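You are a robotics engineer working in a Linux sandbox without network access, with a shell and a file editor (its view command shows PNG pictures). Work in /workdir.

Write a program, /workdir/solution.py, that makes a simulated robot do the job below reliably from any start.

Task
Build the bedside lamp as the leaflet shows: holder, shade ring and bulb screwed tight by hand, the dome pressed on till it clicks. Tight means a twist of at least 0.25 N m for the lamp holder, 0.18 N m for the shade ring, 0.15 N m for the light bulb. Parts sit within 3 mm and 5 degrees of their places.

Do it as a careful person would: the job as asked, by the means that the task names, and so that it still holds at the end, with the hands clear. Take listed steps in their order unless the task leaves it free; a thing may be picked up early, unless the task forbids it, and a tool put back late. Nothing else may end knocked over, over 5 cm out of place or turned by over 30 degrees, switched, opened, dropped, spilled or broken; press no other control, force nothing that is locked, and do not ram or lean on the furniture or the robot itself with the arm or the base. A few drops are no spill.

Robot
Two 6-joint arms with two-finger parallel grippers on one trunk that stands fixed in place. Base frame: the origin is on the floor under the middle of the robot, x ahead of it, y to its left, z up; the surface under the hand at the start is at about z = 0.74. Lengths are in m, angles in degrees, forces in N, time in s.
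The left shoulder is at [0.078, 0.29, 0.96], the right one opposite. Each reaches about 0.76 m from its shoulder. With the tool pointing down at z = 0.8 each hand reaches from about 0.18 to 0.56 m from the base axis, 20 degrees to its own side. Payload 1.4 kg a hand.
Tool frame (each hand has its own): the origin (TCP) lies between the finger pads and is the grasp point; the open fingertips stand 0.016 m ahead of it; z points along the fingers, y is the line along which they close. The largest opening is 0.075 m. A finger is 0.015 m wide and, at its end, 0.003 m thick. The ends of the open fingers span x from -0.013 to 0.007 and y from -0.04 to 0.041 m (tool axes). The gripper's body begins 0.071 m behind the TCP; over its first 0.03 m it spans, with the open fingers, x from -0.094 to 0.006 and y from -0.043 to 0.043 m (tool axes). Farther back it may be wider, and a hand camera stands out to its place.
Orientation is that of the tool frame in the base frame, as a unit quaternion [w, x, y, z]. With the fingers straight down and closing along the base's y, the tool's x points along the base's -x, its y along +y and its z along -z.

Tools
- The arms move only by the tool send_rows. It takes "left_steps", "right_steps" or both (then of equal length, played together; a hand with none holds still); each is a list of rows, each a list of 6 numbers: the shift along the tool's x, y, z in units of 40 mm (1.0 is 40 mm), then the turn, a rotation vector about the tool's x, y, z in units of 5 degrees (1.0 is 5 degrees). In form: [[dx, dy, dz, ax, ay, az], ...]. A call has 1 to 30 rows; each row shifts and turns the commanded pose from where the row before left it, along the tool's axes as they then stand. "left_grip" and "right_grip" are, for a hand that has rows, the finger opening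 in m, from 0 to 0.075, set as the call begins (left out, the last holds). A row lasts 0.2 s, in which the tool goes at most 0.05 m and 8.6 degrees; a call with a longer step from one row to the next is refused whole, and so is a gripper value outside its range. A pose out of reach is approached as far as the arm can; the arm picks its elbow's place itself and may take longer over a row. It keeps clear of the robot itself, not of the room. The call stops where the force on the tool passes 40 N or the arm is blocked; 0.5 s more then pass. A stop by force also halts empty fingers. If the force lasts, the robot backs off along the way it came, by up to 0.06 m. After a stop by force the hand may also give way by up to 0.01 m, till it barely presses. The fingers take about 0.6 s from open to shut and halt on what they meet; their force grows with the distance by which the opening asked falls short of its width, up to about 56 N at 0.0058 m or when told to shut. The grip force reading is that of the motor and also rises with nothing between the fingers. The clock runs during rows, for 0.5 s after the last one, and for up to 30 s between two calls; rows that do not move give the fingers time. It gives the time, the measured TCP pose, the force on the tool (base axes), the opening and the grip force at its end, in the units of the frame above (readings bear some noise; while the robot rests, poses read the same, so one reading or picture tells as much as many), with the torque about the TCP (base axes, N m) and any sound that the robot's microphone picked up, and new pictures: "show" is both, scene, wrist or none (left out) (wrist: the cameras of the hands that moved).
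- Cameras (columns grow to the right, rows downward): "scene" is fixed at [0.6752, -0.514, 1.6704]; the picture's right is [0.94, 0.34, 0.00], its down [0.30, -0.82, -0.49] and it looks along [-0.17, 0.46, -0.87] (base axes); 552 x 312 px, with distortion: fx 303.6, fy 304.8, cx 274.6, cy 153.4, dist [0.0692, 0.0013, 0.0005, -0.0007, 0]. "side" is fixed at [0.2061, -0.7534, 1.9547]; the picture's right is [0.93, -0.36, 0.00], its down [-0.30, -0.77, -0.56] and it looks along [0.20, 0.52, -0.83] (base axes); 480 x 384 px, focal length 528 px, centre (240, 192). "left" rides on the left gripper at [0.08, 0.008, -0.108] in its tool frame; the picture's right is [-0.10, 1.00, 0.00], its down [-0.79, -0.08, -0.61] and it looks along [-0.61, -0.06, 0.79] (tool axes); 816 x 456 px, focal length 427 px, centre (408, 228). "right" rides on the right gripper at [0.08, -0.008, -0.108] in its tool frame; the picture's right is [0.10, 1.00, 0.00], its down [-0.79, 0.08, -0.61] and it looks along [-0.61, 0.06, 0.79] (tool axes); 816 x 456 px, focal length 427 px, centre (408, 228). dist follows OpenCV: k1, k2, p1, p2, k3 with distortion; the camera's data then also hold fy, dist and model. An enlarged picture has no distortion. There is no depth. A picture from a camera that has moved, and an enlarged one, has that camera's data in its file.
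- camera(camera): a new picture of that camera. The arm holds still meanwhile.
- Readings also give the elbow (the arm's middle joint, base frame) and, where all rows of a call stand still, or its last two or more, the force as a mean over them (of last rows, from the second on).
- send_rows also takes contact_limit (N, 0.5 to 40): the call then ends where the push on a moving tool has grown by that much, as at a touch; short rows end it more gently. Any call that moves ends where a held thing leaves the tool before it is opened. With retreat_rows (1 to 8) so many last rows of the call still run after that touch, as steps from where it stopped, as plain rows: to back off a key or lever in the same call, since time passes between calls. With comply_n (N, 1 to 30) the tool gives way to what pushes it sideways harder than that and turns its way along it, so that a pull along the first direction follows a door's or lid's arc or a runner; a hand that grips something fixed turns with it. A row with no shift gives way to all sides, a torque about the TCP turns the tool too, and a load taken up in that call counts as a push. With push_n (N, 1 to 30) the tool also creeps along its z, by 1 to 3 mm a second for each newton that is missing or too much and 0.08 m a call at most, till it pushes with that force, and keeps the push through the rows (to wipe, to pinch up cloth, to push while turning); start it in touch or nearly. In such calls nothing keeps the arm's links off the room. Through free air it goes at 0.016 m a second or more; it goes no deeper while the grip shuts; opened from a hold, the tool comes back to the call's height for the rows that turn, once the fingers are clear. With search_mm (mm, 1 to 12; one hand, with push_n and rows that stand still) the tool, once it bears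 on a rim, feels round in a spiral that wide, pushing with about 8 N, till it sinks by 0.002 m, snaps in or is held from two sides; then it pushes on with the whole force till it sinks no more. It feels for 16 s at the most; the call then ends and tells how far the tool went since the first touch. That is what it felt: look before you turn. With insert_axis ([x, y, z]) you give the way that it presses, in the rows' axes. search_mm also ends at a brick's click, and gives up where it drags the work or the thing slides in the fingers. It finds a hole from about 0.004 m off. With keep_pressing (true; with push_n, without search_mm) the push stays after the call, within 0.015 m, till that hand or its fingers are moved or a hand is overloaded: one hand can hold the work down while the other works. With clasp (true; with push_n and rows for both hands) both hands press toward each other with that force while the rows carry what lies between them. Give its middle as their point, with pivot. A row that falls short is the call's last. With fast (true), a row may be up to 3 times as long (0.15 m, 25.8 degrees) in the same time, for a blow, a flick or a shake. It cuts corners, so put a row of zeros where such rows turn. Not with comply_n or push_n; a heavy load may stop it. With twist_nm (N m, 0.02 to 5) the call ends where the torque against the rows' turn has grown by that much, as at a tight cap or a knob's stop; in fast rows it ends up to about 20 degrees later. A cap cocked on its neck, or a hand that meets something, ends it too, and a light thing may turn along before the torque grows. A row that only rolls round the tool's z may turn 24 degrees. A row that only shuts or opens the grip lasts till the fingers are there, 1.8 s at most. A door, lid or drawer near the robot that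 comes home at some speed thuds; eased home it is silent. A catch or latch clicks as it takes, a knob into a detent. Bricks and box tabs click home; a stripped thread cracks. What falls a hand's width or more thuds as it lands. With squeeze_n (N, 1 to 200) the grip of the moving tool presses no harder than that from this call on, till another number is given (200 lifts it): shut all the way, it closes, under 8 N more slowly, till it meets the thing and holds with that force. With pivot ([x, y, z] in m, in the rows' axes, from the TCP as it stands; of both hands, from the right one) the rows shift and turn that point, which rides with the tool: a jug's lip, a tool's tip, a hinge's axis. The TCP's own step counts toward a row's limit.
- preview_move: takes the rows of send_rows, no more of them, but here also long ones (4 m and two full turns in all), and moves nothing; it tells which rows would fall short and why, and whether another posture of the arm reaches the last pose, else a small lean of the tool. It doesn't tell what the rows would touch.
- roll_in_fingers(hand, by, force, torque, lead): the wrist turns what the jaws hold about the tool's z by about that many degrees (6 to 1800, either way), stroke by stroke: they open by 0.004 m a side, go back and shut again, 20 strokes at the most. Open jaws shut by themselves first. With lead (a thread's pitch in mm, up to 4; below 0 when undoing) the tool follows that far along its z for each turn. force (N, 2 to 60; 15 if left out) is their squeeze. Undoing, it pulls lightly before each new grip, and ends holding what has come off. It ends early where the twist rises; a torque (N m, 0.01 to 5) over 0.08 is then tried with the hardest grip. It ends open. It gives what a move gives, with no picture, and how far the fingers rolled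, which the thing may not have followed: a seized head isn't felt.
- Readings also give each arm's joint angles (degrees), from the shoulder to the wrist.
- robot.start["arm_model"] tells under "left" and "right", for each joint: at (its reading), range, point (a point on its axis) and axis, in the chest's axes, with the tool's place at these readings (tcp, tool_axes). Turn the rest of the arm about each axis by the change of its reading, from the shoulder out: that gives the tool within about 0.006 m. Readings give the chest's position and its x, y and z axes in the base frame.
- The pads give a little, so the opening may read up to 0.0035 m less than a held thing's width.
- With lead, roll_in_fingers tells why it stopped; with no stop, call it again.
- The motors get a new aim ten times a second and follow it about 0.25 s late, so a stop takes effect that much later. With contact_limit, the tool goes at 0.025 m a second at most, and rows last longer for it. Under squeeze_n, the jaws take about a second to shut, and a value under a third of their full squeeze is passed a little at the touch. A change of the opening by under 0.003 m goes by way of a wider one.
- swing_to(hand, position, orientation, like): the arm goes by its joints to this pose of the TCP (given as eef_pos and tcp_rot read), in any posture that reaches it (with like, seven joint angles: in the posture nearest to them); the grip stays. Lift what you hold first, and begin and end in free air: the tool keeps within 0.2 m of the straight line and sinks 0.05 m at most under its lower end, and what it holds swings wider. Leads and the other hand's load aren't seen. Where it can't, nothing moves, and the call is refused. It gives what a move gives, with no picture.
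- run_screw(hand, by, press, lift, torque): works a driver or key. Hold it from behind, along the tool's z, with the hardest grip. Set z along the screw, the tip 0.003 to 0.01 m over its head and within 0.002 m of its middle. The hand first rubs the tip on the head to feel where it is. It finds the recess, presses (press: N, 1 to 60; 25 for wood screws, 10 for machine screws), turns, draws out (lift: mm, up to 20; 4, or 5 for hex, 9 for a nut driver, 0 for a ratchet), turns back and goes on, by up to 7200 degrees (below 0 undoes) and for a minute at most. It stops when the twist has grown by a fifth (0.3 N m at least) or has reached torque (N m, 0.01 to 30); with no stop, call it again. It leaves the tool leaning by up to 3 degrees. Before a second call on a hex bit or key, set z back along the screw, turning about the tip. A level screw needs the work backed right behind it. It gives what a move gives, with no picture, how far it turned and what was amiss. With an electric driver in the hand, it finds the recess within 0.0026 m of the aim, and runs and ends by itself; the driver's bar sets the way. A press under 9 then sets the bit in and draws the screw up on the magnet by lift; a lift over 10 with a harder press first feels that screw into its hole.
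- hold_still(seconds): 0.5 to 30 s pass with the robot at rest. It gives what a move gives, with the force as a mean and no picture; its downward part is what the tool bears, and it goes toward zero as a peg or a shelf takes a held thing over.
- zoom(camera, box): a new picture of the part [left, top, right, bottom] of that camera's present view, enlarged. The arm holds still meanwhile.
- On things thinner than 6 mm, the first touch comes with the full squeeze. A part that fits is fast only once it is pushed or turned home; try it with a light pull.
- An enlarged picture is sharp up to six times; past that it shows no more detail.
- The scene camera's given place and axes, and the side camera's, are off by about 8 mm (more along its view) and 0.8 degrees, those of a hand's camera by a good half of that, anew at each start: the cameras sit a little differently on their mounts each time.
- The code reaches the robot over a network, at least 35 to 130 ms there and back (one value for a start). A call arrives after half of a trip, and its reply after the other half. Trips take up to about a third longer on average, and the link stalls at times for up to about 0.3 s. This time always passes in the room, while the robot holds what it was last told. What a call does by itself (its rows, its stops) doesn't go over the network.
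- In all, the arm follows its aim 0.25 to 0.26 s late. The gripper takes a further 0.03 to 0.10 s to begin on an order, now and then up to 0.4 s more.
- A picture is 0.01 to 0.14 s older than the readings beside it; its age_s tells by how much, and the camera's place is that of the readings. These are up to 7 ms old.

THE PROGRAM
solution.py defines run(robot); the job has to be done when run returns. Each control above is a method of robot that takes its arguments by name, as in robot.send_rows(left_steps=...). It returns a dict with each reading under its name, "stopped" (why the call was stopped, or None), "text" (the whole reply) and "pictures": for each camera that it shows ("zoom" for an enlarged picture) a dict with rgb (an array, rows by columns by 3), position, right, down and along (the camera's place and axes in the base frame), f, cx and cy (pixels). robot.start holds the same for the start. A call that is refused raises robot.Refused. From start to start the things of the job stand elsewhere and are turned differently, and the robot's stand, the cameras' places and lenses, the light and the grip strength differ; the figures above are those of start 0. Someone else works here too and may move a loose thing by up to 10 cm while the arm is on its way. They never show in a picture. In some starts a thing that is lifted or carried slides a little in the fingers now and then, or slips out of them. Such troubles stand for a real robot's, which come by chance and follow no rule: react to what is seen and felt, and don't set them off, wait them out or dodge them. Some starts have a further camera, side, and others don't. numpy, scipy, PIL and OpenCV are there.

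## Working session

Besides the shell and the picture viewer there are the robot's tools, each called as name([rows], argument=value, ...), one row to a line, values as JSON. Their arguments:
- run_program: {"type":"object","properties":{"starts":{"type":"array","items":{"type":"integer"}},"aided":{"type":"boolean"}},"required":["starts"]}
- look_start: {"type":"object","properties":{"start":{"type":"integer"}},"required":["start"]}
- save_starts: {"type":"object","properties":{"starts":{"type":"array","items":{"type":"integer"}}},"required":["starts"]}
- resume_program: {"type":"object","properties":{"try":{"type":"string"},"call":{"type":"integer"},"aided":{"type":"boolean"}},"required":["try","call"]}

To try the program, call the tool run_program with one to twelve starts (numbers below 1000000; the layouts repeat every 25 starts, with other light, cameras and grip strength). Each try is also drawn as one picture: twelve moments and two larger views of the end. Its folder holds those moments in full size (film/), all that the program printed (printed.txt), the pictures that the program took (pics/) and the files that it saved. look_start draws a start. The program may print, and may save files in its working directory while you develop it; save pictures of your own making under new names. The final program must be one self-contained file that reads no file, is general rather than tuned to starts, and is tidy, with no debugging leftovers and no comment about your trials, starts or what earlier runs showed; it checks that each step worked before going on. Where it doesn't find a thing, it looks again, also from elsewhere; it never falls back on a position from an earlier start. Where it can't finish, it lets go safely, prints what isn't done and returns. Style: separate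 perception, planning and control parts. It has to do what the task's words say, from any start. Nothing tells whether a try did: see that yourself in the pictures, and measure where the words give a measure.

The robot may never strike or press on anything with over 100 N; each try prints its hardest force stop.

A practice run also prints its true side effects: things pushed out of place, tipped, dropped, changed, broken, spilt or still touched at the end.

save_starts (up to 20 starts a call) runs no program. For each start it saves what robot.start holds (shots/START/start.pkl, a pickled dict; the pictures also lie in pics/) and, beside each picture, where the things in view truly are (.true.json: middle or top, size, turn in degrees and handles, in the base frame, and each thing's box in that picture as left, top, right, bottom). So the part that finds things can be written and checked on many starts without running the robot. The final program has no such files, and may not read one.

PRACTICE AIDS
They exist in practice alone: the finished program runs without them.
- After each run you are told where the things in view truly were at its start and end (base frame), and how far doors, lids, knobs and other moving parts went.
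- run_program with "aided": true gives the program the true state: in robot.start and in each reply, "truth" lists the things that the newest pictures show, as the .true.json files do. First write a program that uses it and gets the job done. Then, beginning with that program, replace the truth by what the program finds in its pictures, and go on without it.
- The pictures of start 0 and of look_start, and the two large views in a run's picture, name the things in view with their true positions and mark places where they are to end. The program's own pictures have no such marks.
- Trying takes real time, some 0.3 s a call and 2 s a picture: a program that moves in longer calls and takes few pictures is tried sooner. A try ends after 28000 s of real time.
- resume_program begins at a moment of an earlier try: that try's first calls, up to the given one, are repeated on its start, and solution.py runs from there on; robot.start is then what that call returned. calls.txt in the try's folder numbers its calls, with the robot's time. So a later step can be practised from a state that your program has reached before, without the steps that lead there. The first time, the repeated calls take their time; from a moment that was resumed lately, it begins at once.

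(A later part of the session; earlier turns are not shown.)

```bash
cd /workdir; cat src/c_plan.py
```

```text
# ======================================================================================
# Planning
# ======================================================================================

class Grasp:
    """The tool's pose in a thing's own frame; any turn of it about the thing's axis does as well."""

    def __init__(self, position, rotation, width, cost=0.0):
        self.position, self.rotation, self.width, self.cost = position, rotation, width, cost

    @staticmethod
    def of(held, width):
        """The grasp that a thing is in, from where it lies in the tool's frame."""
        forward = unit(np.cross([0, 1, 0], held.axis))
        rotation = np.array([forward, np.cross(held.axis, forward), held.axis])
        return Grasp(-rotation @ held.position, rotation, width)

    @property
    def opening(self):
        return min(self.width + 22 * MM, OPEN)

    def held(self, thing):
        return thing.moved(np.zeros(3), UP).within(self.position, self.rotation)

    def poses(self, thing, spins):
        spin = thing.axes @ turn(np.multiply.outer(spins, UP))
        return thing.position + spin @ self.position, spin @ self.rotation


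def retreat(rotation):
    """The direction in which a hand with these axes leaves a grasp."""
    return unit(UP - 0.7 * rotation[:, 2])


def tipped(rig, position, rotation, angle):
    """A tool's axes, tipped away from the arm's base; that unbends the wrist."""
    return turn(np.cross(UP, unit((rig.base - position) * [1, 1, 0])) * angle) @ rotation


def standoff(rig, position, rotation, distance=0.05):
    """The pose from which a hand comes into a grasp, and to which it leaves."""
    poses = [(position + retreat(rotation) * distance, tipped(rig, position, rotation, tip * DEG)) for tip in (0, 4, 8, 12, -4, 16, -8, 20)]
    return max(poses, key=lambda pose: min(rig.solve(*pose)[1], 3 * DEG))


# Where the fingers pinch each part: the height on it and its width there, and the spot of the pads (tool x and z), in mm.
PINCHES = {"foot": (62, 9.6, -4, 2), "cover": (29, 26, -1, 9), "collar": (8, 30, 0, 11), "sleeve": (28, 23.6, -2, 6),
           "bead": (12.5, 40, -1, 8), "spacer": (8, 44, 0, 11), "holder": (35, 37, -3, 5), "ring": (10, 50, -1, 9),
           "bulb": (53.7, 45, -3, 3), "dome": (70, 14.7, 0, 10)}
# A hand that leans far, to reach far, pinches so much nearer and higher (mm); that keeps its camera off the table.
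FAR_SHIFTS = {"foot": (0, 20), "collar": (1.5, 4), "sleeve": (2, 4), "bead": (3, 7), "spacer": (2, 4)}
BULB_CAP = (17, 25.8, 0, 9)
STRETCHED = 23 * DEG


def grasps_for(name, pitches):
    """Grasps of a part, leaning by each of the pitches (degrees, the best first)."""
    grasps = []
    for rank, pitch in enumerate(pitches):
        if name == "shade":
            for sign in (1, -1):
                rotation = turn([-sign * 22 * DEG, 0, 0]) @ tool_axes(0.0, pitch * DEG)
                grasps.append(Grasp(np.array([0, sign * 65.2, 30.5]) * MM - rotation @ [0, 0, 6 * MM], rotation, 2.5 * MM, 0.6 * rank))
        else:
            nearer, higher = np.array(FAR_SHIFTS.get(name, (0, 0))) * MM * np.clip((pitch - 46) / 6, 0, 1) * (pitch < 70)
            rotation = tool_axes(0.0, pitch * DEG)
            for height, width, x, z in np.array([PINCHES[name]] + [BULB_CAP] * (name == "bulb" and abs(pitch) > 70)) * MM:
                grasps.append(Grasp([-nearer, 0, height + higher] - rotation @ [x, 0, z], rotation, width, 0.6 * rank))
    return grasps


ROBOT_STAND = np.vstack([grid([0.18], np.arange(-0.42, 0.43, 0.015), [0.8, 0.82, 0.84, 0.865]),
                         grid([0.04, 0.08, 0.12, 0.15], np.arange(-0.42, 0.43, 0.02), [0.865]),
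                         grid([-0.01], [-0.03, 0.03], np.arange(0.88, 1.4, 0.03))])


PARKED = np.array([-50, -5, 110, 50, 90, 0]) * DEG


def out_of_sight(rig, eye):
    """Postures beside the table, those first that hide least of it from an eye."""
    postures = [np.array([swing, *folded, 90, 0]) * DEG for swing in (-50, -75, -100) for folded in ((-5, 110, 50), (25, 75, 45))]
    places = grid(np.arange(0.26, 0.74, 0.03), np.arange(-0.6, 0.61, 0.03), [TABLE])
    return sorted(postures, key=lambda joints: Limb(rig.frames(joints)).hides(places, eye).sum() + 8 * length(joints - PARKED))


def survey_postures(rig, middle):
    """Joint readings from which the hand camera looks over the table in different ways."""
    outward = 1 if rig.side == "left" else -1
    for aside, reach, height, swing, tip in ((0.2, 0.22, 0.97, 0, 0), (0.05, 0.28, 0.95, -25, -10), (0, 0.3, 0.96, 35, -20),
                                             (-0.1, 0.3, 0.97, 0, 15), (0, 0.33, 0.94, 10, -30), (0.1, 0.25, 0.97, -10, -5)):
        target = middle + [0, outward * aside, 0]
        way = bearing(target - rig.base)
        position = (rig.base + heading(way) * reach) * [1, 1, 0] + UP * height
        pitch = np.arctan2(length((target - position)[:2]) + 0.08, height + 0.1 - TABLE) + (tip - 28) * DEG
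        joints, room = rig.solve(position, tool_axes(way + outward * swing * DEG, max(pitch, 0)))
        if room > 0:
            yield joints


def outskirts(things, bases):
    """A wall that leans outward round the ground taken by the things: what lies beyond has not been seen."""
    ring = np.array([heading(angle) for angle in np.arange(0, 360, 30) * DEG])
    ground = np.vstack([thing.position + ring * thing.shape.radius for thing in things] + [base + ring * 0.3 for base in bases])
    corners = ground[ConvexHull(ground[:, :2]).vertices] * [1, 1, 0]
    wall = []
    for a, b in zip(corners, np.roll(corners, -1, 0)):
        outward = unit(np.cross(b - a, UP))
        for height in np.arange(0.02, 0.29, 0.025) if outward[0] > 0.2 else ():
            wall.append(np.linspace(a, b, int(length(b - a) / 0.025) + 2) + outward * (0.03 + 0.7 * height) + UP * (TABLE + height))
    return np.vstack(wall)


class Space:
    """The room that one arm has among the things, the robot's stand and the other arm."""

    def __init__(self, rig, things, fixed, other_frames):
        self.rig = rig
        tcp, tool, points, _ = other_frames
        other_hand = grid(np.linspace(-0.095, 0.1, 7), [-0.065, 0, 0.065], [-0.17, -0.13, -0.1, -0.07])
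        other_hand = np.vstack([other_hand[(other_hand[:, 0] < 0.01) | (other_hand[:, 1] == 0)], grid([-0.02, 0.008], [-0.045, 0, 0.045], [-0.03, 0.016])])
        self.points = np.vstack([thing.cloud for thing in things] + [ROBOT_STAND, fixed, other_hand @ tool.T + tcp])
        self.high_points = self.points[self.points[:, 2] > TABLE + 0.045][::2]
        self.other_balls = arm_balls(points)

    def clearance(self, joints, opening, held=None, table=True):
        """The least gap round the arm, its hand and what it holds, for each row of joint readings; 40 mm at the most."""
        gaps = []
        fingers = np.vstack([(block.corners + [0, opening / 2, 0]) * [1, sign, 1] for block in FINGER for sign in (1, -1)])
        corners = np.vstack([fingers, PALM.corners, CAMERA.corners] + ([] if held is None else [held.cloud]))
        for tcp, tool, points, _ in zip(*self.rig.frames(np.atleast_2d(joints))):
            balls = arm_balls(points)
            own = np.vstack([self.points, balls[:3] + unit(tcp - balls[:3]) * 0.045]) - tcp
            own = own[length(own) < 0.22] @ tool
            gap = [0.04, length(balls[:, None] - self.other_balls).min() - 0.125, length(balls[-4:, None] - self.high_points).min() - 0.045]
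            near = [block.distance(own) for block in (PALM, WRIST, CAMERA)] + [block.distance(from_pad(own, opening)) for block in FINGER]
            near += [block.distance((self.other_balls - tcp) @ tool) - 0.08 for block in (PALM, WRIST, CAMERA)]
            if held is not None:
                near.append(held.shape.distance((own - held.position) @ held.axes))
            near.append(tcp[2] + (corners if table else CAMERA.corners) @ tool[2] - TABLE)
            gaps.append(min(min(gap), np.concatenate(near).min()))
        return np.array(gaps)

    def leg_is_free(self, a, b, opening, held, ends, margin):
        """Whether a straight joint-space leg keeps a margin; next to the route's ends less is asked."""
        tcp, tool = self.rig.frames(np.linspace(a, b, 5))[:2]
        sweep = length(np.diff(tcp, axis=0)).sum() + 0.1 * length(turn_vector(tool[0].T @ tool[-1]))
        joints = np.linspace(a, b, int(sweep / (0.8 * margin)) + 2)
        tcp = self.rig.frames(joints)[0]
        needed = np.min([np.full(len(tcp), margin)] + [gap - 2 * MM + 8 * margin * length(tcp - end) for end, gap in ends], 0)
        order = np.argsort(np.arange(len(joints)) % 4, kind="stable")
        return all(self.clearance(joints[k], opening, held)[0] >= needed[k] for k in order)

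    def waypoints(self, start, goal):
        """Postures above and behind the way, and folded ones."""
        nodes = [np.array([angle, *folded]) for angle in np.linspace(start[0], goal[0], 3)
                 for folded in np.array([[-5, 110, 50, 90, 0], [0, 85, 50, 90, 0]]) * DEG]
        for joints in (start, goal, (start + goal) / 2):
            tcp, tool = self.rig.frames(joints)[:2]
            back = unit((self.rig.base - tcp) * [1, 1, 0])
            for up, inward, tip in ((0.05, 0, 0), (0.1, 0, 0), (0.05, 0.08, 0), (0.12, 0.1, 0), (0.1, 0.03, 20), (0.17, 0.05, 25), (0.25, 0.1, 40)):
                via, room = self.rig.solve(tcp + UP * up + back * inward, tipped(self.rig, tcp, tool, tip * DEG), joints)
                if room > 3 * DEG and via[2] > STRETCHED:
                    nodes.append(via)
        return nodes

    def route(self, start, goal, opening, held=None):
        """Joint readings to pass through on a free way from start to goal."""
        ends = [(self.rig.frames(q)[0], min(self.clearance(q, opening, held)[0], 0.018)) for q in (start, goal)]
        for margin in (0.018, 0.012, 0.007):
            free = partial(self.leg_is_free, opening=opening, held=held, ends=ends, margin=margin)
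            way = cheapest_way([start, goal] + self.waypoints(start, goal), free) or explored_way(start, goal, free, self.rig.chain.limits)
            if way:
                return np.array(way)
        raise Trouble("the %s arm has no free way" % self.rig.side)

    def choose(self, grasp, stops, spins=None):
        """The best turn of a grasp about the thing's axis, for the thing at each of the stops in turn.

        Gives (merit, spin, joint readings at the stops), or None.
        """
        if spins is None:
            spins = bearing(stops[0].position - self.rig.base) + np.arange(0, 360, 12) * DEG
        tips = FINGER[0].corners[[0, 1, 6]] + [0, grasp.opening / 2, 0]
        for stop in stops:
            positions, rotations = grasp.poses(stop, spins)
            spins = spins[positions[:, 2] + (rotations[:, 2] @ np.vstack([tips, tips * [1, -1, 1]]).T).min(1) > TABLE - 2.5 * MM]
        if not len(spins):
            return None
        solved = [self.rig.solve(*grasp.poses(stop, spins)) for stop in stops]
        joints, room = np.stack([s[0] for s in solved], 1), np.min([s[1] for s in solved], 0)
        room = np.minimum(room, (joints[..., 2].min(1) - STRETCHED) / 2)
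        merit = np.minimum(room / (12 * DEG), 1) * 3 - length(joints[:, 0, 4:] - [90 * DEG, 0]) - grasp.cost
        best = None
        for k in sorted(np.flatnonzero(room > 2 * DEG), key=lambda k: -merit[k]):
            if best and merit[k] + 4 < best[0]:
                break
            gap = self.clearance(joints[k], grasp.opening, table=False).min()
            score = merit[k] + 4 * min(gap / 0.015, 1)
            if gap > 3 * MM and (best is None or score > best[0]):
                best = score, spins[k], joints[k]
        return best

    def sweep(self, grasp, stops):
        """The longest clockwise turn of a grasp about a thing's axis that is free at all stops, as spins 6 degrees apart."""
        spins = -np.arange(0, 360, 6) * DEG
        free = np.ones(len(spins), bool)
        for stop in stops:
            joints, room = self.rig.solve(*grasp.poses(stop, spins))
            free &= (room > 5 * DEG) & (joints[:, 2] > STRETCHED + 12 * DEG)
            free[free] = self.clearance(joints[free], grasp.opening) > 6 * MM
        first = np.argmin(free)
        run = max(np.split(np.arange(len(free)), np.flatnonzero(~np.roll(free, -first))), key=len)
        return spins[first] - run[1:] * 6 * DEG

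    def lookout(self, target, elevation, doubt, blinds, joints_now):
        """Joint readings from which the hand camera sees a point well, looking across the direction of doubt; or None."""
        around, distance, rise = grid(np.arange(-72, 73, 12) * DEG, [0.24, 0.28, 0.33, 0.39, 0.45], np.array([0, 8, 18]) * DEG).T
        around = around + bearing(self.rig.base - target)
        eyes = target + distance[:, None] * apply(turn(np.multiply.outer(around, UP)) @ turn(np.multiply.outer(elevation + rise, [0, -1, 0])), [1, 0, 0])
        rotations = tool_axes(around + np.pi, 58 * DEG - elevation - rise)
        joints, room = self.rig.solve(eyes - rotations @ self.rig.eye, rotations)
        merit = 3 * np.sin(around - bearing(doubt)) ** 2 - 5 * distance - 2 * rise - 0.3 * length(joints - joints_now)
        for k in sorted(np.flatnonzero((room > 3 * DEG) & (joints[:, 2] > STRETCHED + 8 * DEG)), key=lambda k: -merit[k]):
            if not any(blind.hides(target[None], eyes[k])[0] for blind in blinds) and self.clearance(joints[k], OPEN)[0] > 0.03:
                return joints[k]
        return None


def deepest(held, radius):
    """How far a rod may rise through a held part, from its underside, before it nears the hand's body."""
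    heights = np.arange(0, 0.15, MM)
    rod = held.at(heights[:, None])
    return heights[np.cumprod(np.min([block.distance(rod) for block in (PALM, WRIST, CAMERA)], 0) > radius + 6 * MM) > 0][-1]


def cheapest_way(nodes, free):
    """The postures on the cheapest way of free legs from the first node to the second, or None."""
    cost = length((np.array(nodes)[:, None] - nodes) * [1, 1, 1, 0.6, 0.4, 0.3]) + 0.1
    checked = set()
    while True:
        total, before = dijkstra(cost, indices=0, return_predecessors=True)
        if np.isinf(total[1]):
            return None
        way = [1]
        while way[0]:
            way.insert(0, before[way[0]])
        for a, b in zip(way, way[1:]):
            if (a, b) not in checked and not free(nodes[a], nodes[b]):
                cost[a, b] = np.inf
                break
            checked.add((a, b))
        else:
            return [nodes[k] for k in way[1:]]


def explored_way(start, goal, free, limits):
    """Grows trees of free legs from both ends, at random, till they meet. Gives the postures on the way, or None."""
    dice, trees = np.random.default_rng(0), [[[start]], [[goal]]]
    for attempt in range(240):
        own, other = trees[attempt % 2], trees[1 - attempt % 2]
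        branch = own[dice.integers(len(own))]
        node = branch[-1] + dice.normal([0, -4, 0, 2, 0, 0], [10, 10, 12, 12, 8, 12]) * dice.uniform(0.4, 1.5) * DEG
        node = np.clip(node, limits[0] + 4 * DEG + np.eye(6)[2] * STRETCHED, limits[1] - 4 * DEG)
        if free(branch[-1], node):
            own.append(branch + [node])
            nearest = min(other, key=lambda branch: length(branch[-1] - node))
            if free(node, nearest[-1]):
                return cheapest_way([start, goal] + own[-1][1:] + nearest[1:], free)
    return None


def gaps_at(places, radius, things):
    """The gap round a disc on the table at each place."""
    return np.min([length((places - thing.middle)[:, :2]) - length((thing.cloud - thing.middle)[:, :2]).max() for thing in things], 0) - radius


def awkwardness(places, bases):
    """How far each place is from being within both arms' reach, and handy for one of them."""
    distances = np.sort(length((places[:, None] - bases)[..., :2]))
    return (np.maximum(distances - [0.45, 0.52], 0) + np.maximum(0.35 - distances, 0)).sum(1)


def dragging_way(foot, things, bases):
    """Places through which the foot can be dragged, between the things, to a handier site; none if that gains little."""
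    steps = np.arange(-45, 46) * 0.01
    places = foot.position + grid(steps, steps, [0.0])
    start, gaps = len(places) // 2, gaps_at(places, SHAPES["cover"].radius, things)
    free = np.flatnonzero((gaps > min(0.012, gaps[start] - 2 * MM)) & (places[:, 0] > 0.3) & (places[:, 0] < foot.position[0] + 0.06) | (np.arange(len(places)) == start))
    places, gaps, start = places[free], gaps[free], np.searchsorted(free, start)
    a, b = cKDTree(places).query_pairs(0.023, output_type="ndarray").T
    toll = 1 + (np.maximum(0.04 - gaps, 0) / 0.012) ** 2
    graph = coo_matrix((length(places[a] - places[b]) * (toll[a] + toll[b]) / 2, (a, b)), (len(places),) * 2)
    effort, before = dijkstra(graph, directed=False, indices=start, return_predecessors=True)
    cost = awkwardness(places, bases) + np.maximum(0.025 - gaps, 0) + 0.04 * effort
    way = [cost.argmin()]
    if cost[way[0]] > cost[start] - 0.02:
        return places[:0]
    while way[0] != start:
        way.insert(0, before[way[0]])
    return places[way]
```

```bash
cd /workdir; cat src/d_move.py
```

```text
# ======================================================================================
# Control
# ======================================================================================

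class Hand:
    """Moves one arm. Each joint stops short of its aim by a friction band, so aims are set that much ahead."""

    BACKLASH = 0.15 * DEG
    STIFFNESS = np.array([80, 80, 80, 20, 10, 10])
    JERKINESS = np.array([0.1, 0.2, 0.25, 0.2, 0.13, 0.1]) * DEG

    def __init__(self, robot, rig):
        self.robot, self.rig, self.side = robot, rig, rig.side
        self.band = np.array([0.4, 1.35, 0.75, 0.92, 0.66, 0.52]) * DEG
        self.lead, self.slack = np.zeros(6), 0.0
        self.held = self.grasp = None
        self.unsure = self.clicked = False
        self.joints = self.aim = rig.chain.measured(robot.start, self.side)
        self.command = rig.chain.pose(self.aim)
        self.note(robot.start)

    @property
    def posture(self):
        return np.array([self.joints, np.concatenate([[self.slack], np.clip((self.aim - self.joints) / self.band, -3, 3)[1:]])])

    @property
    def sag(self):
        """How far a load or a contact holds each joint back, beyond its friction."""
        return self.aim - self.joints - self.lead

    @property
    def pose(self):
        return self.rig.tool(self.posture)

    @property
    def load(self):
        """What the hand holds, as it lies in the room."""
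        return self.held.carried(*self.pose)

    @property
    def body(self):
        return Gripper(self.pose, self.opening, 3 * MM)

    @property
    def grips(self):
        """Whether the fingers stand as far apart as the held part is wide."""
        return self.held is not None and 0.6 * self.grasp.width < self.opening < self.grasp.width + 3 * MM

    def note(self, reply):
        joints = self.rig.chain.measured(reply, self.side)
        self.slack = np.clip(self.slack + (joints - self.joints)[0] / self.BACKLASH, -1, 1)
        self.joints, self.reply = joints, reply
        self.opening = reply[self.side + "_finger_gap"]
        self.force, self.torque = np.array(reply[self.side + "_wrist_force"]), np.array(reply[self.side + "_wrist_torque"])

    def rows(self, aims):
        """Rows that lead through the aims. The robot rounds a row to 0.1 mm and 0.01 degrees; the next one makes up for that."""
        aims = np.vstack([self.aim, aims])
        while True:
            goals, axes = self.rig.chain.pose(aims)
            long = np.flatnonzero((length(np.diff(goals, axis=0)) > 0.045) | (length(turn_vector(inverse(axes[:-1]) @ axes[1:])) > 8 * DEG))
            if not len(long):
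                break
            aims = np.insert(aims, long + 1, (aims[long] + aims[long + 1]) / 2, 0)
        (position, rotation), rows = self.command, []
        for goal, wanted in zip(goals[1:], axes[1:]):
            shift, twist = np.round((goal - position) @ rotation, 4), np.round(turn_vector(rotation.T @ wanted) / DEG, 2)
            position, rotation = position + rotation @ shift, rotation @ turn(twist * DEG)
            rows.append([*shift / 0.04, *twist / 5])
        return rows, (position, rotation)

    def send(self, rows, **options):
        if "grip" in options:
            options[self.side + "_grip"] = float(options.pop("grip"))
        reply = self.robot.send_rows(**{self.side + "_steps": np.asarray(rows, float).tolist()}, **options)
        self.note(reply)
        self.clicked |= "click" in reply["text"]
        stopped = reply["stopped"] or "out of reach" in reply["text"]
        if stopped:
            self.aim, self.lead, self.command = self.joints, np.zeros(6), self.rig.chain.pose(self.joints)
            self.unsure = True
        return stopped

    def follow(self, path, rest=2, strain=None, **options):
        """Drives the joints through a list of readings, under a given strain or else the present one. Tells whether it was stopped."""
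        path = np.vstack([self.joints, path])
        steps = np.diff(path, axis=0)
        lead, aims = self.lead, [self.joints + self.lead]
        for k, step in enumerate(steps):
            lead = np.where(np.abs(step) > 1e-5, np.sign(step) * self.band, lead)
            if k == 0 and np.abs(lead - self.lead).max() > 0.3 * DEG:
                aims.append(path[0] + 0.85 * lead + 0.15 * self.lead)
            aims.append(path[k + 1] + lead)
        sag = self.sag if strain is None else strain
        stopped = self.play(np.array(aims[1:] + aims[-1:] * rest) + sag, **options)
        if not stopped:
            driven, way = np.abs(steps).max(0) > 1e-5, np.sign(lead)
            excess = (self.aim - self.joints - sag - lead) * way
            turned = driven & (way * self.lead < -0.7 * self.band) & (np.abs(steps).sum(0) < 8 * DEG) & (np.abs(excess) < 0.6 * DEG)
            self.band = np.clip(self.band + 0.08 * excess * turned, 0.2 * DEG, 1.9 * DEG)
            self.lead = np.where(driven, way * (self.band + 0.4 * np.clip(excess, -0.2 * DEG, 0.2 * DEG)), lead)
        return stopped

    def play(self, aims, **options):
        """Sends the arm's aim through a list of joint angles."""
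        rows, command = self.rows(aims)
        for first in range(0, len(rows), 30):
            stopped = self.send(rows[first:first + 30], **options)
            if stopped:
                return stopped
        self.aim, self.command = aims[-1], command
        return None

    def relax(self):
        """Takes back the strain that a load or a contact has built up."""
        self.play(np.linspace(self.aim, self.joints, 4)[1:])
        self.lead = np.clip(self.aim - self.joints, -self.band, self.band)

    def recount(self):
        """In free air there is no strain: if some shows after a stop, the count of the aim is off. Tells whether it was."""
        self.unsure = np.abs(self.sag).max() > (1.2 if self.unsure else 4) * DEG
        if self.unsure:
            self.aim = self.joints + self.lead
            self.command = self.rig.chain.pose(self.aim)
        return self.unsure

    def readings_for(self, joints):
        """The readings at which the links stand at these play-free angles, coming from where they are."""
        play = self.rig.errors[Rig.PLAY]
        links = np.vstack([self.joints + self.posture[1] * play, joints])
        taken, readings = self.posture[1], []
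        for link, step in zip(links[1:], np.diff(links, axis=0)):
            taken = np.where(np.abs(step) > 0.02 * DEG, np.sign(step), taken)
            readings.append(link - taken * play)
        return np.array(readings)

    def travel(self, way, **options):
        """Moves briskly along straight joint-space legs, easing in and out."""
        way = np.vstack([self.joints, way])
        fine = np.vstack([np.linspace(a, b, 20, endpoint=False) for a, b in zip(way, way[1:])] + [way[-1]])
        position, rotation = self.rig.chain.pose(fine)
        effort = np.maximum(length(np.diff(position, axis=0)) / 0.03, length(turn_vector(inverse(rotation[:-1]) @ rotation[1:])) / (6.5 * DEG))
        effort = np.concatenate([[0], np.cumsum(effort)])
        share = np.linspace(0, 1, int(1.25 * effort[-1]) + 4)[1:]
        marks = effort[-1] * (share - 0.1 * np.sin(2 * np.pi * share))
        return self.follow(self.readings_for(np.stack([np.interp(marks, effort, column) for column in fine.T], 1)), **options)

    def slide(self, position, rotation=None, pace=6 * MM, **options):
        """Moves the tool along a straight line, a pace per row."""
        here, now = self.pose
        twist = turn_vector((now if rotation is None else rotation) @ now.T)
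        share = np.linspace(0, 1, int(max(length(position - here) / pace, length(twist) / (3 * DEG))) + 2)[1:, None]
        joints, room = self.rig.solve(here + share * (position - here), turn(share * twist) @ now, self.joints)
        if room.min() < 0:
            raise Trouble("a pose is out of the %s arm's reach" % self.side)
        return self.follow(self.readings_for(joints), **options)

    def back_off(self):
        self.slide(*standoff(self.rig, *self.pose), rest=3)

    def strain_for(self, push):
        """The strain at which the tool presses straight down with that force."""
        tcp, _, points, axes = self.rig.frames(self.joints)
        return np.cross(axes, tcp - points) @ (-push * UP) / self.STIFFNESS

    def wind(self, grasp, thing, first, last, lead=0.0, push=0.0, rest=0):
        """Turns a grasp about a thing's axis from one spin to another, following a thread of that lead per turn."""
        spins = np.linspace(first, last, int(abs(last - first) / (7.5 * DEG)) + 2)[1:]
        positions, rotations = grasp.poses(thing, spins)
        joints, room = self.rig.solve(positions + np.outer(spins - first, thing.axis) * lead / (2 * np.pi), rotations)
        if room.min() < 0 or self.follow(self.readings_for(joints), rest, self.strain_for(push)):
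            raise Trouble("the %s hand cannot turn the %s" % (self.side, thing.name))

    def bear_down(self, push):
        """Presses straight down with so much more force."""
        return self.play(np.linspace(self.aim, self.aim + self.strain_for(push), 4)[[1, 2, 3, 3]])

    def settle(self, position, rotation, point=np.zeros(3), across=0.5 * MM, upright=1.0 * MM, turned=0.7 * DEG, along=UP, tries=8):
        """Nudges a point of the tool to where this pose has it, each time with the joints that promise most.

        across is the miss allowed beside a steep line of direction along, and upright the miss in height.
        """
        weight = np.diag(1 / np.array([across, across, upright] + [turned] * 3))
        weight[:2, 2] = -along[:2] / along[2] / across
        choices = (np.arange(1, 64)[:, None] >> np.arange(6) & 1).astype(float)
        sag = self.sag
        for attempt in range(tries + 1):
            here, now = self.pose
            spot = here + now @ point
            miss = weight @ np.concatenate([position + rotation @ point - spot, turn_vector(rotation @ now.T)])
            if max(length(miss[:2]), abs(miss[2]), length(miss[3:])) < 1 or attempt == tries or np.abs(self.sag - sag).max() > 1.5 * DEG:
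                break
            points, axes = self.rig.frames(self.joints)[2:]
            effect = weight @ np.hstack([np.cross(axes, spot - points), axes]).T
            effects = effect * choices[:, None]
            steps = np.linalg.solve(inverse(effects) @ effects + np.eye(6) / (3 * DEG) ** 2, (miss @ effects)[..., None])[..., 0]
            noise = (length(effect.T) * self.JERKINESS) ** 2 * np.where(steps * self.lead < 0, 2, 1) * choices
            step = steps[(length(miss - steps @ effect.T) ** 2 + noise.sum(1)).argmin()]
            taken = self.posture[1]
            self.follow([self.joints + step - np.where(step != 0, np.sign(step) - taken, 0) * self.rig.errors[Rig.PLAY]], rest=1)
        return length(miss)

    @property
    def fall(self):
        """How the held part's underside moves for each radian of the shoulder's lowering joint."""
        points, axes = self.rig.frames(self.joints)[2:]
        return np.cross(axes[1], self.load.position - points[1])

    def sink(self, depth, push=1.0 * DEG):
        """Lowers the held part by the shoulder alone, which keeps it on a known line; the other joints are left to yield.

        It goes on until the part is down that far, or the shoulder's strain has grown by push. Tells whether it got there.
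        """
        goal, shoulder = self.load.position[2] - depth, np.eye(6)[1] * -np.sign(depth * self.fall[2])
        sag, lead = self.sag, shoulder * self.band
        aim, self.lead = self.aim + lead - self.lead, lead
        while True:
            left = (self.load.position[2] - goal) * np.sign(depth)
            if left < 0.5 * MM or (aim - self.joints - lead - sag) @ shoulder > push:
                return left < 0.5 * MM
            step = np.clip(left, 2 * MM, 12 * MM)
            if self.play(np.linspace(0.15 * self.aim + 0.85 * aim, aim + shoulder * step / abs(self.fall[2]), int(step / (1.5 * MM)) + 2)):
                return False
            aim = self.aim

    def grip(self, opening, squeeze=200, rows=1):
        return self.send(np.zeros((rows, 6)), grip=min(opening, OPEN), squeeze_n=squeeze)

    def look(self, target=None, magnification=1.8):
        """A picture from the hand camera, enlarged round a target if one is given."""
        if target is None:
            picture = self.robot.camera(camera=self.side)["pictures"][self.side]
        else:
            whole = self.robot.start["pictures"][self.side]
            position, axes = self.rig.camera(self.posture)
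            local, size = (target - position) @ axes, np.array(whole["rgb"].shape[1::-1])
            half = np.round(size / magnification / 2)
            middle = np.clip(np.round(local[:2] / local[2] * whole["f"] + size / 2), half, size - half)
            picture = self.robot.zoom(camera=self.side, box=[int(v) for v in (*(middle - half), *(middle + half))])["pictures"]["zoom"]
        return View(picture, self.rig, self.posture, self.opening)
```

```bash
cd /workdir; head -330 src/e_job.py
```

```text
# ======================================================================================
# The job
# ======================================================================================

class Step:
    """One step of the leaflet. Heights are those of the part's underside, in millimetres above the table.

    The part is led in, at its own height tip, over a mouth of the lamp, and is caught once it has sunk by lead_in;
    watch is the elevation from which the other camera sees that. It comes to lie at rest and has to end at seat.
    A part that is screwed has a thread's lead per turn, and the twist (N m) from which on it is tight.
    """

    def __init__(self, number, name, mouth, rest, seat=None, pitches=(30, 40, 20, 46, 10, 0, 49, 52, 58), tip=0, lead_in=3, watch=12, squeeze=20, lead=0, twist=0):
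        self.number, self.name, self.pitches, self.watch, self.squeeze, self.twist = number, name, pitches, watch * DEG, squeeze, twist
        self.mouth, self.rest, self.seat, self.tip, self.lead_in, self.lead = np.array([mouth, rest, seat or rest, tip, lead_in, lead]) * MM


STEPS = [Step(1, "cover", 142, 2, pitches=(44, 50, 36, 28, 20, 55), tip=14.5, watch=8, squeeze=35),
         Step(2, "collar", 142, 36),
         Step(3, "sleeve", 142, 47),
         Step(4, "bead", 142, 87),
         Step(5, "collar", 142, 111),
         Step(6, "spacer", 142, 122),
         Step(7, "holder", 142, 138, 132, lead_in=2.5, lead=1.5, twist=0.25),
         Step(8, "shade", 175.6, 148, pitches=(20, 35, 5, 46, 52), watch=10, squeeze=45),
         Step(9, "ring", 175.6, 158, 150.5, lead_in=1.5, watch=24, lead=2, twist=0.18),
         Step(10, "bulb", 175.6, 163, 150, pitches=(30, 40, 20, 50, 10, 58, 66), lead_in=6, watch=24, lead=3.6, twist=0.15),
         Step(11, "dome", 186.3, 185, 181.3, pitches=(40, 30, 50, 20, 60), lead_in=1, watch=8, squeeze=45)]
SEATED = 2.5 * MM
RUNNING_TWIST = 0.08
TIGHT_MARGIN = 0.1


class Job:
    def __init__(self, robot):
        self.robot = robot
        self.hands = [Hand(robot, Rig(robot.start, side)) for side in SIDES]
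        self.calibration = Calibration([hand.rig for hand in self.hands])
        self.loose, self.lamp, self.wall = [], [], np.zeros((0, 3))

    # ---- Knowing where things are ----

    @property
    def bases(self):
        return np.array([hand.rig.base for hand in self.hands])

    @property
    def carrier(self):
        return next((hand for hand in self.hands if hand.held is not None), None)

    def partner(self, hand):
        return self.hands[hand is self.hands[0]]

    def things(self, *but):
        return [thing for thing in self.loose + self.lamp if thing not in but]

    def missing(self):
        """The names of the things whose places are not known."""
        names = ["foot", "stand"] + [step.name for step in STEPS]
        for thing in self.things() + [hand.held for hand in self.hands if hand.held is not None]:
            names.remove(thing.name)
        return names

    def look(self, hand, target=None):
        view, partner = hand.look(target), self.partner(hand)
        view.blinds += [partner.body, Limb(partner.rig.frames(partner.joints))] if target is None else [partner.body]
        return view

    def scene_view(self, choice=0):
        """An enlarged picture from the scene camera, with the arms out of its way."""
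        whole = self.robot.start["pictures"]["scene"]
        for hand in self.hands:
            self.goto(hand, out_of_sight(hand.rig, whole["position"])[choice])
        size = np.array(whole["rgb"].shape[1::-1])
        boxes = [np.concatenate([corner * size, (corner + 0.385) * size]) for corner in grid([0, 0.3075, 0.615], [0, 0.3075, 0.615], [0])[:, :2]]
        view = View(mosaic([self.robot.zoom(camera="scene", box=box.astype(int).tolist())["pictures"]["zoom"] for box in boxes]))
        view.blinds = [Limb(hand.rig.frames(hand.joints)) for hand in self.hands]
        return view

    def hand_views(self, hand):
        """Pictures of the table from a hand camera, taken from several sides."""
        views = []
        for joints in survey_postures(hand.rig, np.mean([thing.position for thing in self.things()], 0) * [1, 1, 0] + UP * TABLE):
            if self.space(hand).clearance(joints, OPEN)[0] > 0.025:
                self.goto(hand, joints, grip=OPEN, rest=4)
                views.append(self.look(hand))
        self.park(hand)
        return views

    def survey(self):
        """Finds the things, and learns the errors of the arms and their cameras from them."""
        for choice in (0, 2, 4):
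            scene = self.scene_view(choice)
            self.loose += find([Finder(scene, self.bases)], [[on_table(name)] for name in self.missing()], self.loose)
            log('scene', [t.name for t in self.loose], 'missing', self.missing()); snap(scene, self.loose, 'scene')  #dev
            if len(self.loose) >= 9:
                break
        if len(self.loose) < 4:
            raise Trouble("the parts are not to be seen")
        views = [view for hand in self.hands for view in self.hand_views(hand)]
        self.calibrate(views)
        self.take_stock(views, scene)

    def calibrate(self, views):
        """Learns the errors of the arms and their cameras, and the things' places, from rough guesses of these."""
        for hand in self.hands:
            own = [view for view in views if view.rig is hand.rig]
            find_fingers(hand.rig, own)
            for number, view in enumerate(own):
                view.refresh()
                if number < 2:
                    align_view(view, self.loose)
                self.learn(view, [10 * MM, 10 * MM, 4 * MM])
        for sightings in self.calibration.sightings.values():
            sightings.clear()
        for view in views:
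            view.refresh()
            self.learn(view, 3 * MM, rounds=0)
        self.calibration.solve(6)

    def learn(self, view, spread=1.5 * MM, rounds=4):
        """Improves the calibration with the loose things that a view shows."""
        for thing in self.loose:
            fit = Fit(view, [thing], spread, self.things(thing))
            if fit.count > 25 and fit.support > 0.58:
                self.calibration.add(thing, fit)
        self.calibration.solve(rounds)
        view.refresh()

    def take_stock(self, views, scene):
        """Forgets the loose things that the views do not bear out, and looks for all that are missing."""
        for view in views:
            view.refresh()
        finders = [Finder(view, self.bases) for view in views]
        log('credit', [(t.name, round(credit(finders, t, self.things(t)) or 0, 2)) for t in self.loose])  #dev
        self.loose = [thing for thing in self.loose if (credit(finders, thing, self.things(thing)) or 0) > 0.55]
        if self.missing() and self.things():
            align_view(scene, self.things())
            finders.append(Finder(scene, self.bases))
            self.loose += find(finders, [[on_table(name)] for name in self.missing()], self.things())
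            self.loose += find(finders, [lying_poses(name) for name in self.missing() if name in LYING], self.things())
        for thing in list(self.loose):
            if thing.name == "bulb" and any(other.name == "stand" and length(other.position - thing.position) < 0.015 for other in self.loose):
                thing.position[2] = TABLE + 5 * MM
            if thing.name == "foot":
                self.loose.remove(thing)
                self.lamp = [thing.moved(thing.position)]
        if self.things():
            self.wall = outskirts(self.things(), self.bases)
        log('STOCK missing', self.missing(), stock_errors(self)); [snap(v, self.things(), 'stock') for v in views]  #dev

    def look_round(self, step):
        """Finds out anew where the lamp stands, whether the step's part is on it, and where the other things are."""
        views = [view for hand in self.hands if hand.held is None for view in self.hand_views(hand)]
        scene, was_on = self.scene_view(), len(self.lamp) > step.number
        heights = []
        if self.lamp:
            finders, base = [Finder(view, self.bases) for view in views], self.lamp[:2][-1]
            if (credit(finders, base, self.things(base)) or 0) < 0.55:
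                for found in find(finders, [[base.shifted(-base.position * [1, 1, 0])]], []):
                    self.shift_lamp(found.position - base.position)
            for view in views:
                self.place_lamp(view)
            self.lamp = self.lamp[:step.number]
            if not self.carrier and step.name in self.missing():
                heights = [height for height in (self.height_in(view, step) for view in views) if height is not None]
        if len(heights) > 1 and was_on:
            self.lamp.append(self.on_lamp(step.name, np.median(heights)))
        self.take_stock(views, scene)
        if heights and step.name in self.missing() and len(self.lamp) == step.number:
            self.lamp.append(self.on_lamp(step.name, np.median(heights)))

    def shift_lamp(self, shift):
        self.lamp = [thing.shifted(shift * [1, 1, 0]) for thing in self.lamp]

    def place_lamp(self, view):
        """Takes the lamp's place from a view, if that shows it well."""
        fit = Fit(view, self.lamp, [4 * MM, 4 * MM, 0.7 * MM], self.loose)
        log('  lamp', (fit.thing.position - self.lamp[0].position) * 1000, round(fit.support, 2), fit.count)  #dev
        if fit.support > 0.55 and fit.count > 60:
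            self.shift_lamp(fit.thing.position - self.lamp[0].position)

    def height_in(self, view, step):
        """The height at which a view shows the step's part on the lamp, or None."""
        lamp = Fit(view, self.lamp[:step.number], [2 * MM, 2 * MM, 1 * MM], self.loose + [self.on_lamp(step.name, step.seat)])
        best = None
        for height in np.arange(step.seat, step.mouth + 1 * MM, 0.016) if lamp.support > 0.45 else ():
            fit = Fit(view, [Thing(step.name, lamp.thing.at(height))], [0.7 * MM, 0.7 * MM, 4 * MM], self.loose + lamp.things)
            if fit.count > 30 and fit.support > (best.support + 0.05 if best else 0.55):
                best = fit
        log('  height', step.name, best and ((best.thing.position - lamp.thing.at(step.seat)) * 1000, round(best.support, 2), best.count), round(lamp.support, 2), lamp.count); snap(view, lamp.things + ([best.thing] if best else []), step.name + '_seat')  #dev
        return best and best.thing.position[2] - lamp.thing.position[2]

    def refit(self, view, thing, guess, spread):
        """Finds a known thing near a guess. The foot is fitted together with what it carries."""
        group = self.lamp if thing is self.lamp[0] else [thing]
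        riders = [rider.shifted(guess.position - thing.position) for rider in group[1:]]
        fit = Fit(view, [guess] + riders, spread, self.things(*group), 1e-5 if guess.axis[2] > 0.9 else 3 * DEG)
        log('  refit', thing.name, (fit.thing.position - guess.position) * 1000, round(fit.support, 2), fit.count); snap(view, fit.things, thing.name + '_near')  #dev
        if fit.support < 0.45:
            raise Trouble("the %s is not where it was" % thing.name)
        return fit.thing

    def check_grip(self, hand, view, pivot=None):
        """Finds how the held part lies in the fingers."""
        if not hand.grips:
            raise Trouble("the %s is not in the fingers" % hand.held.name)
        fit = fit_in_hand(view, hand.load, self.lamp, pivot)
        log('  inhand', (fit.thing.within(*hand.pose).middle - hand.held.middle) * 1000, np.cross(hand.held.axis, fit.thing.within(*hand.pose).axis) / DEG, 'sup', round(fit.support, 2), fit.count, 'gap', hand.opening * 1000)  #dev
        if fit.support < 0.4:
            snap(view, [fit.thing], hand.held.name + '_held')  #dev
            raise Trouble("the %s is not seen in the fingers" % hand.held.name)
        hand.held = fit.thing.within(*hand.pose)
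        return fit

    # ---- Getting about ----

    def space(self, hand, *but):
        """A hand's room as things are."""
        partner = self.partner(hand)
        return Space(hand.rig, self.things(*but), self.wall, partner.rig.frames(partner.joints))

    def working_space(self, hand, *but):
        """A hand's room while the other is parked. The lamp counts only with its wide parts if it is among those left out."""
        left_out = [thing.cloud for thing in self.lamp if thing in but and thing.name == "shade"]
        rims = [cloud[length((cloud - self.lamp[0].position)[:, :2]) > 0.056] for cloud in left_out]
        return Space(hand.rig, self.things(*but), np.vstack([self.wall] + rims), self.partner(hand).rig.frames(PARKED))

    def park(self, hand):
        if np.abs(hand.joints - PARKED).max() > 5 * DEG:
            self.goto(hand, PARKED, alone=True)

    def goto(self, hand, joints, alone=False, **options):
        """Travels on a free way; the other arm is parked first if that makes room."""
        partner, opening = self.partner(hand), max(hand.opening, options.get("grip", 0))
        arms_only = Space(hand.rig, [], self.wall[:0], partner.rig.frames(partner.joints))
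        if not alone and partner.held is None and arms_only.clearance(np.linspace(hand.joints, joints, 8), OPEN, table=False).min() < 0.03:
            self.park(partner)
        for _ in range(3):
            if hand.travel(self.space(hand).route(hand.joints, joints, opening, hand.held), **options):
                raise Trouble("the %s arm was stopped on its way" % hand.side)
            if hand.held is not None or not hand.recount():
                return
            log('RECOUNT', hand.side, (hand.joints - joints) / DEG)  #dev

    # ---- Picking up and letting go ----

    def plan_pick(self, things, pitches, step=None):
        """The hand, thing, grasp and spin that suit the picking and, given a step, the work at the lamp as well; or None."""
        stops, best = step and self.stops(step), None
        ways_up = [(thing, thing) for thing in things] + [(thing, thing.moved(thing.at(thing.shape.height), -thing.axis))
                                                          for thing in things if thing.name in REVERSIBLE and thing.axis[2] < 0.9]
        for hand in self.hands:
            there = self.working_space(hand, *self.lamp)
            for grasp in grasps_for(things[0].name, pitches):
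                later = there.choose(grasp, stops) if step else [0]
                merit = later and later[0] + (0.3 * min(len(there.sweep(grasp, stops)), 20) if step and step.twist else 0)
                for thing, guess in ways_up if later else ():
                    now = self.working_space(hand, thing).choose(grasp, [guess, guess.shifted(UP * 0.04)])
                    if now and (best is None or now[0] + merit > best[0]):
                        best = now[0] + merit, hand, thing, guess, grasp, now[1]
        return best and best[1:]

    def reach_for(self, hand, thing, guess, grasp, spin):
        """Brings the open fingers round a thing. Gives the thing as this hand sees it."""
        self.goto(hand, hand.rig.solve(*standoff(hand.rig, *grasp.poses(guess, spin)))[0], grip=grasp.opening, rest=3)
        log('REACH', thing.name, hand.side, 'cost', grasp.cost, 'q', hand.joints / DEG, 't', hand.reply['clock'])  #dev
        view, before = self.look(hand), thing.position.copy()
        self.learn(view)
        guess = self.refit(view, thing, guess.shifted(thing.position - before), [4 * MM, 4 * MM, 2 * MM])
        position, rotation = grasp.poses(guess, spin)
        hand.slide(position + retreat(rotation) * 10 * MM + UP * 2 * MM, rotation, rest=3)
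        return self.close_in(hand, thing, guess, grasp, spin)

    def close_in(self, hand, thing, guess, grasp, spin):
        """Looks at a thing from just off the grasp, and moves into the grasp."""
        seen = self.refit(self.look(hand), thing, guess, 2 * MM)
        position, rotation = grasp.poses(seen, spin)
        if length(position - hand.pose[0]) > 4 * MM:
            hand.slide(position + UP * MM, rotation, pace=3 * MM)
        hand.settle(position, rotation, across=1.2 * MM, upright=1 * MM, turned=1.5 * DEG, tries=6)
        log('  at', (hand.pose[0] - position) * 1000, short(hand))  #dev
        return seen

    def take(self, hand, thing, grasp, squeeze):
        """Shuts the fingers on a thing that they stand round."""
        hand.grip(0, squeeze)
        hand.grip(0, squeeze, rows=2)
        hand.held, hand.grasp = thing.within(*hand.pose), grasp
        hand.held.position[1] = grasp.held(thing).position[1]
        if not hand.grips:
            raise Trouble("the fingers missed the %s" % thing.name)

    def pick(self, step):
        """Picks up the step's part. If it lies so that it cannot go straight to the lamp, it is first laid down more handily."""
        for _ in range(3):
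            things = [thing for thing in self.loose if thing.name == step.name]
            plan = things and self.plan_pick(things, step.pitches, step)
            if plan:
                return self.lift(*plan, step.squeeze)
            if not things or not self.move_aside(things):
                break
        raise Trouble("no %s is found that a hand can take" % step.name)

    def move_aside(self, things, avoid=()):
        """Moves one of some things of a kind to a free and handy spot. Tells whether a hand could take one."""
        plan = self.plan_pick(things, (30, 40, 20, 46, 10, 49, 52, 80, -80, 100, -100))
        if plan:
            self.put_down(self.lift(*plan, 30), avoid)
        return bool(plan)

    def lift(self, hand, thing, guess, grasp, spin, squeeze):
        seen = self.reach_for(hand, thing, guess, grasp, spin)
        self.loose.remove(thing)
        self.take(hand, seen, grasp, squeeze)
        position, rotation = hand.pose
        for _ in range(2):
            hand.slide(position + UP * 0.035, rotation, rest=3)
            if hand.pose[0][2] > position[2] + 0.03:
                break
        log('  up', (hand.pose[0] - position) * 1000, 'strain', hand.sag / DEG, short(hand))  #dev
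        self.check_grip(hand, self.look(hand))
        return hand

    def release(self, hand):
        hand.relax()
        hand.grip(hand.grasp.opening)
        hand.held = None
```

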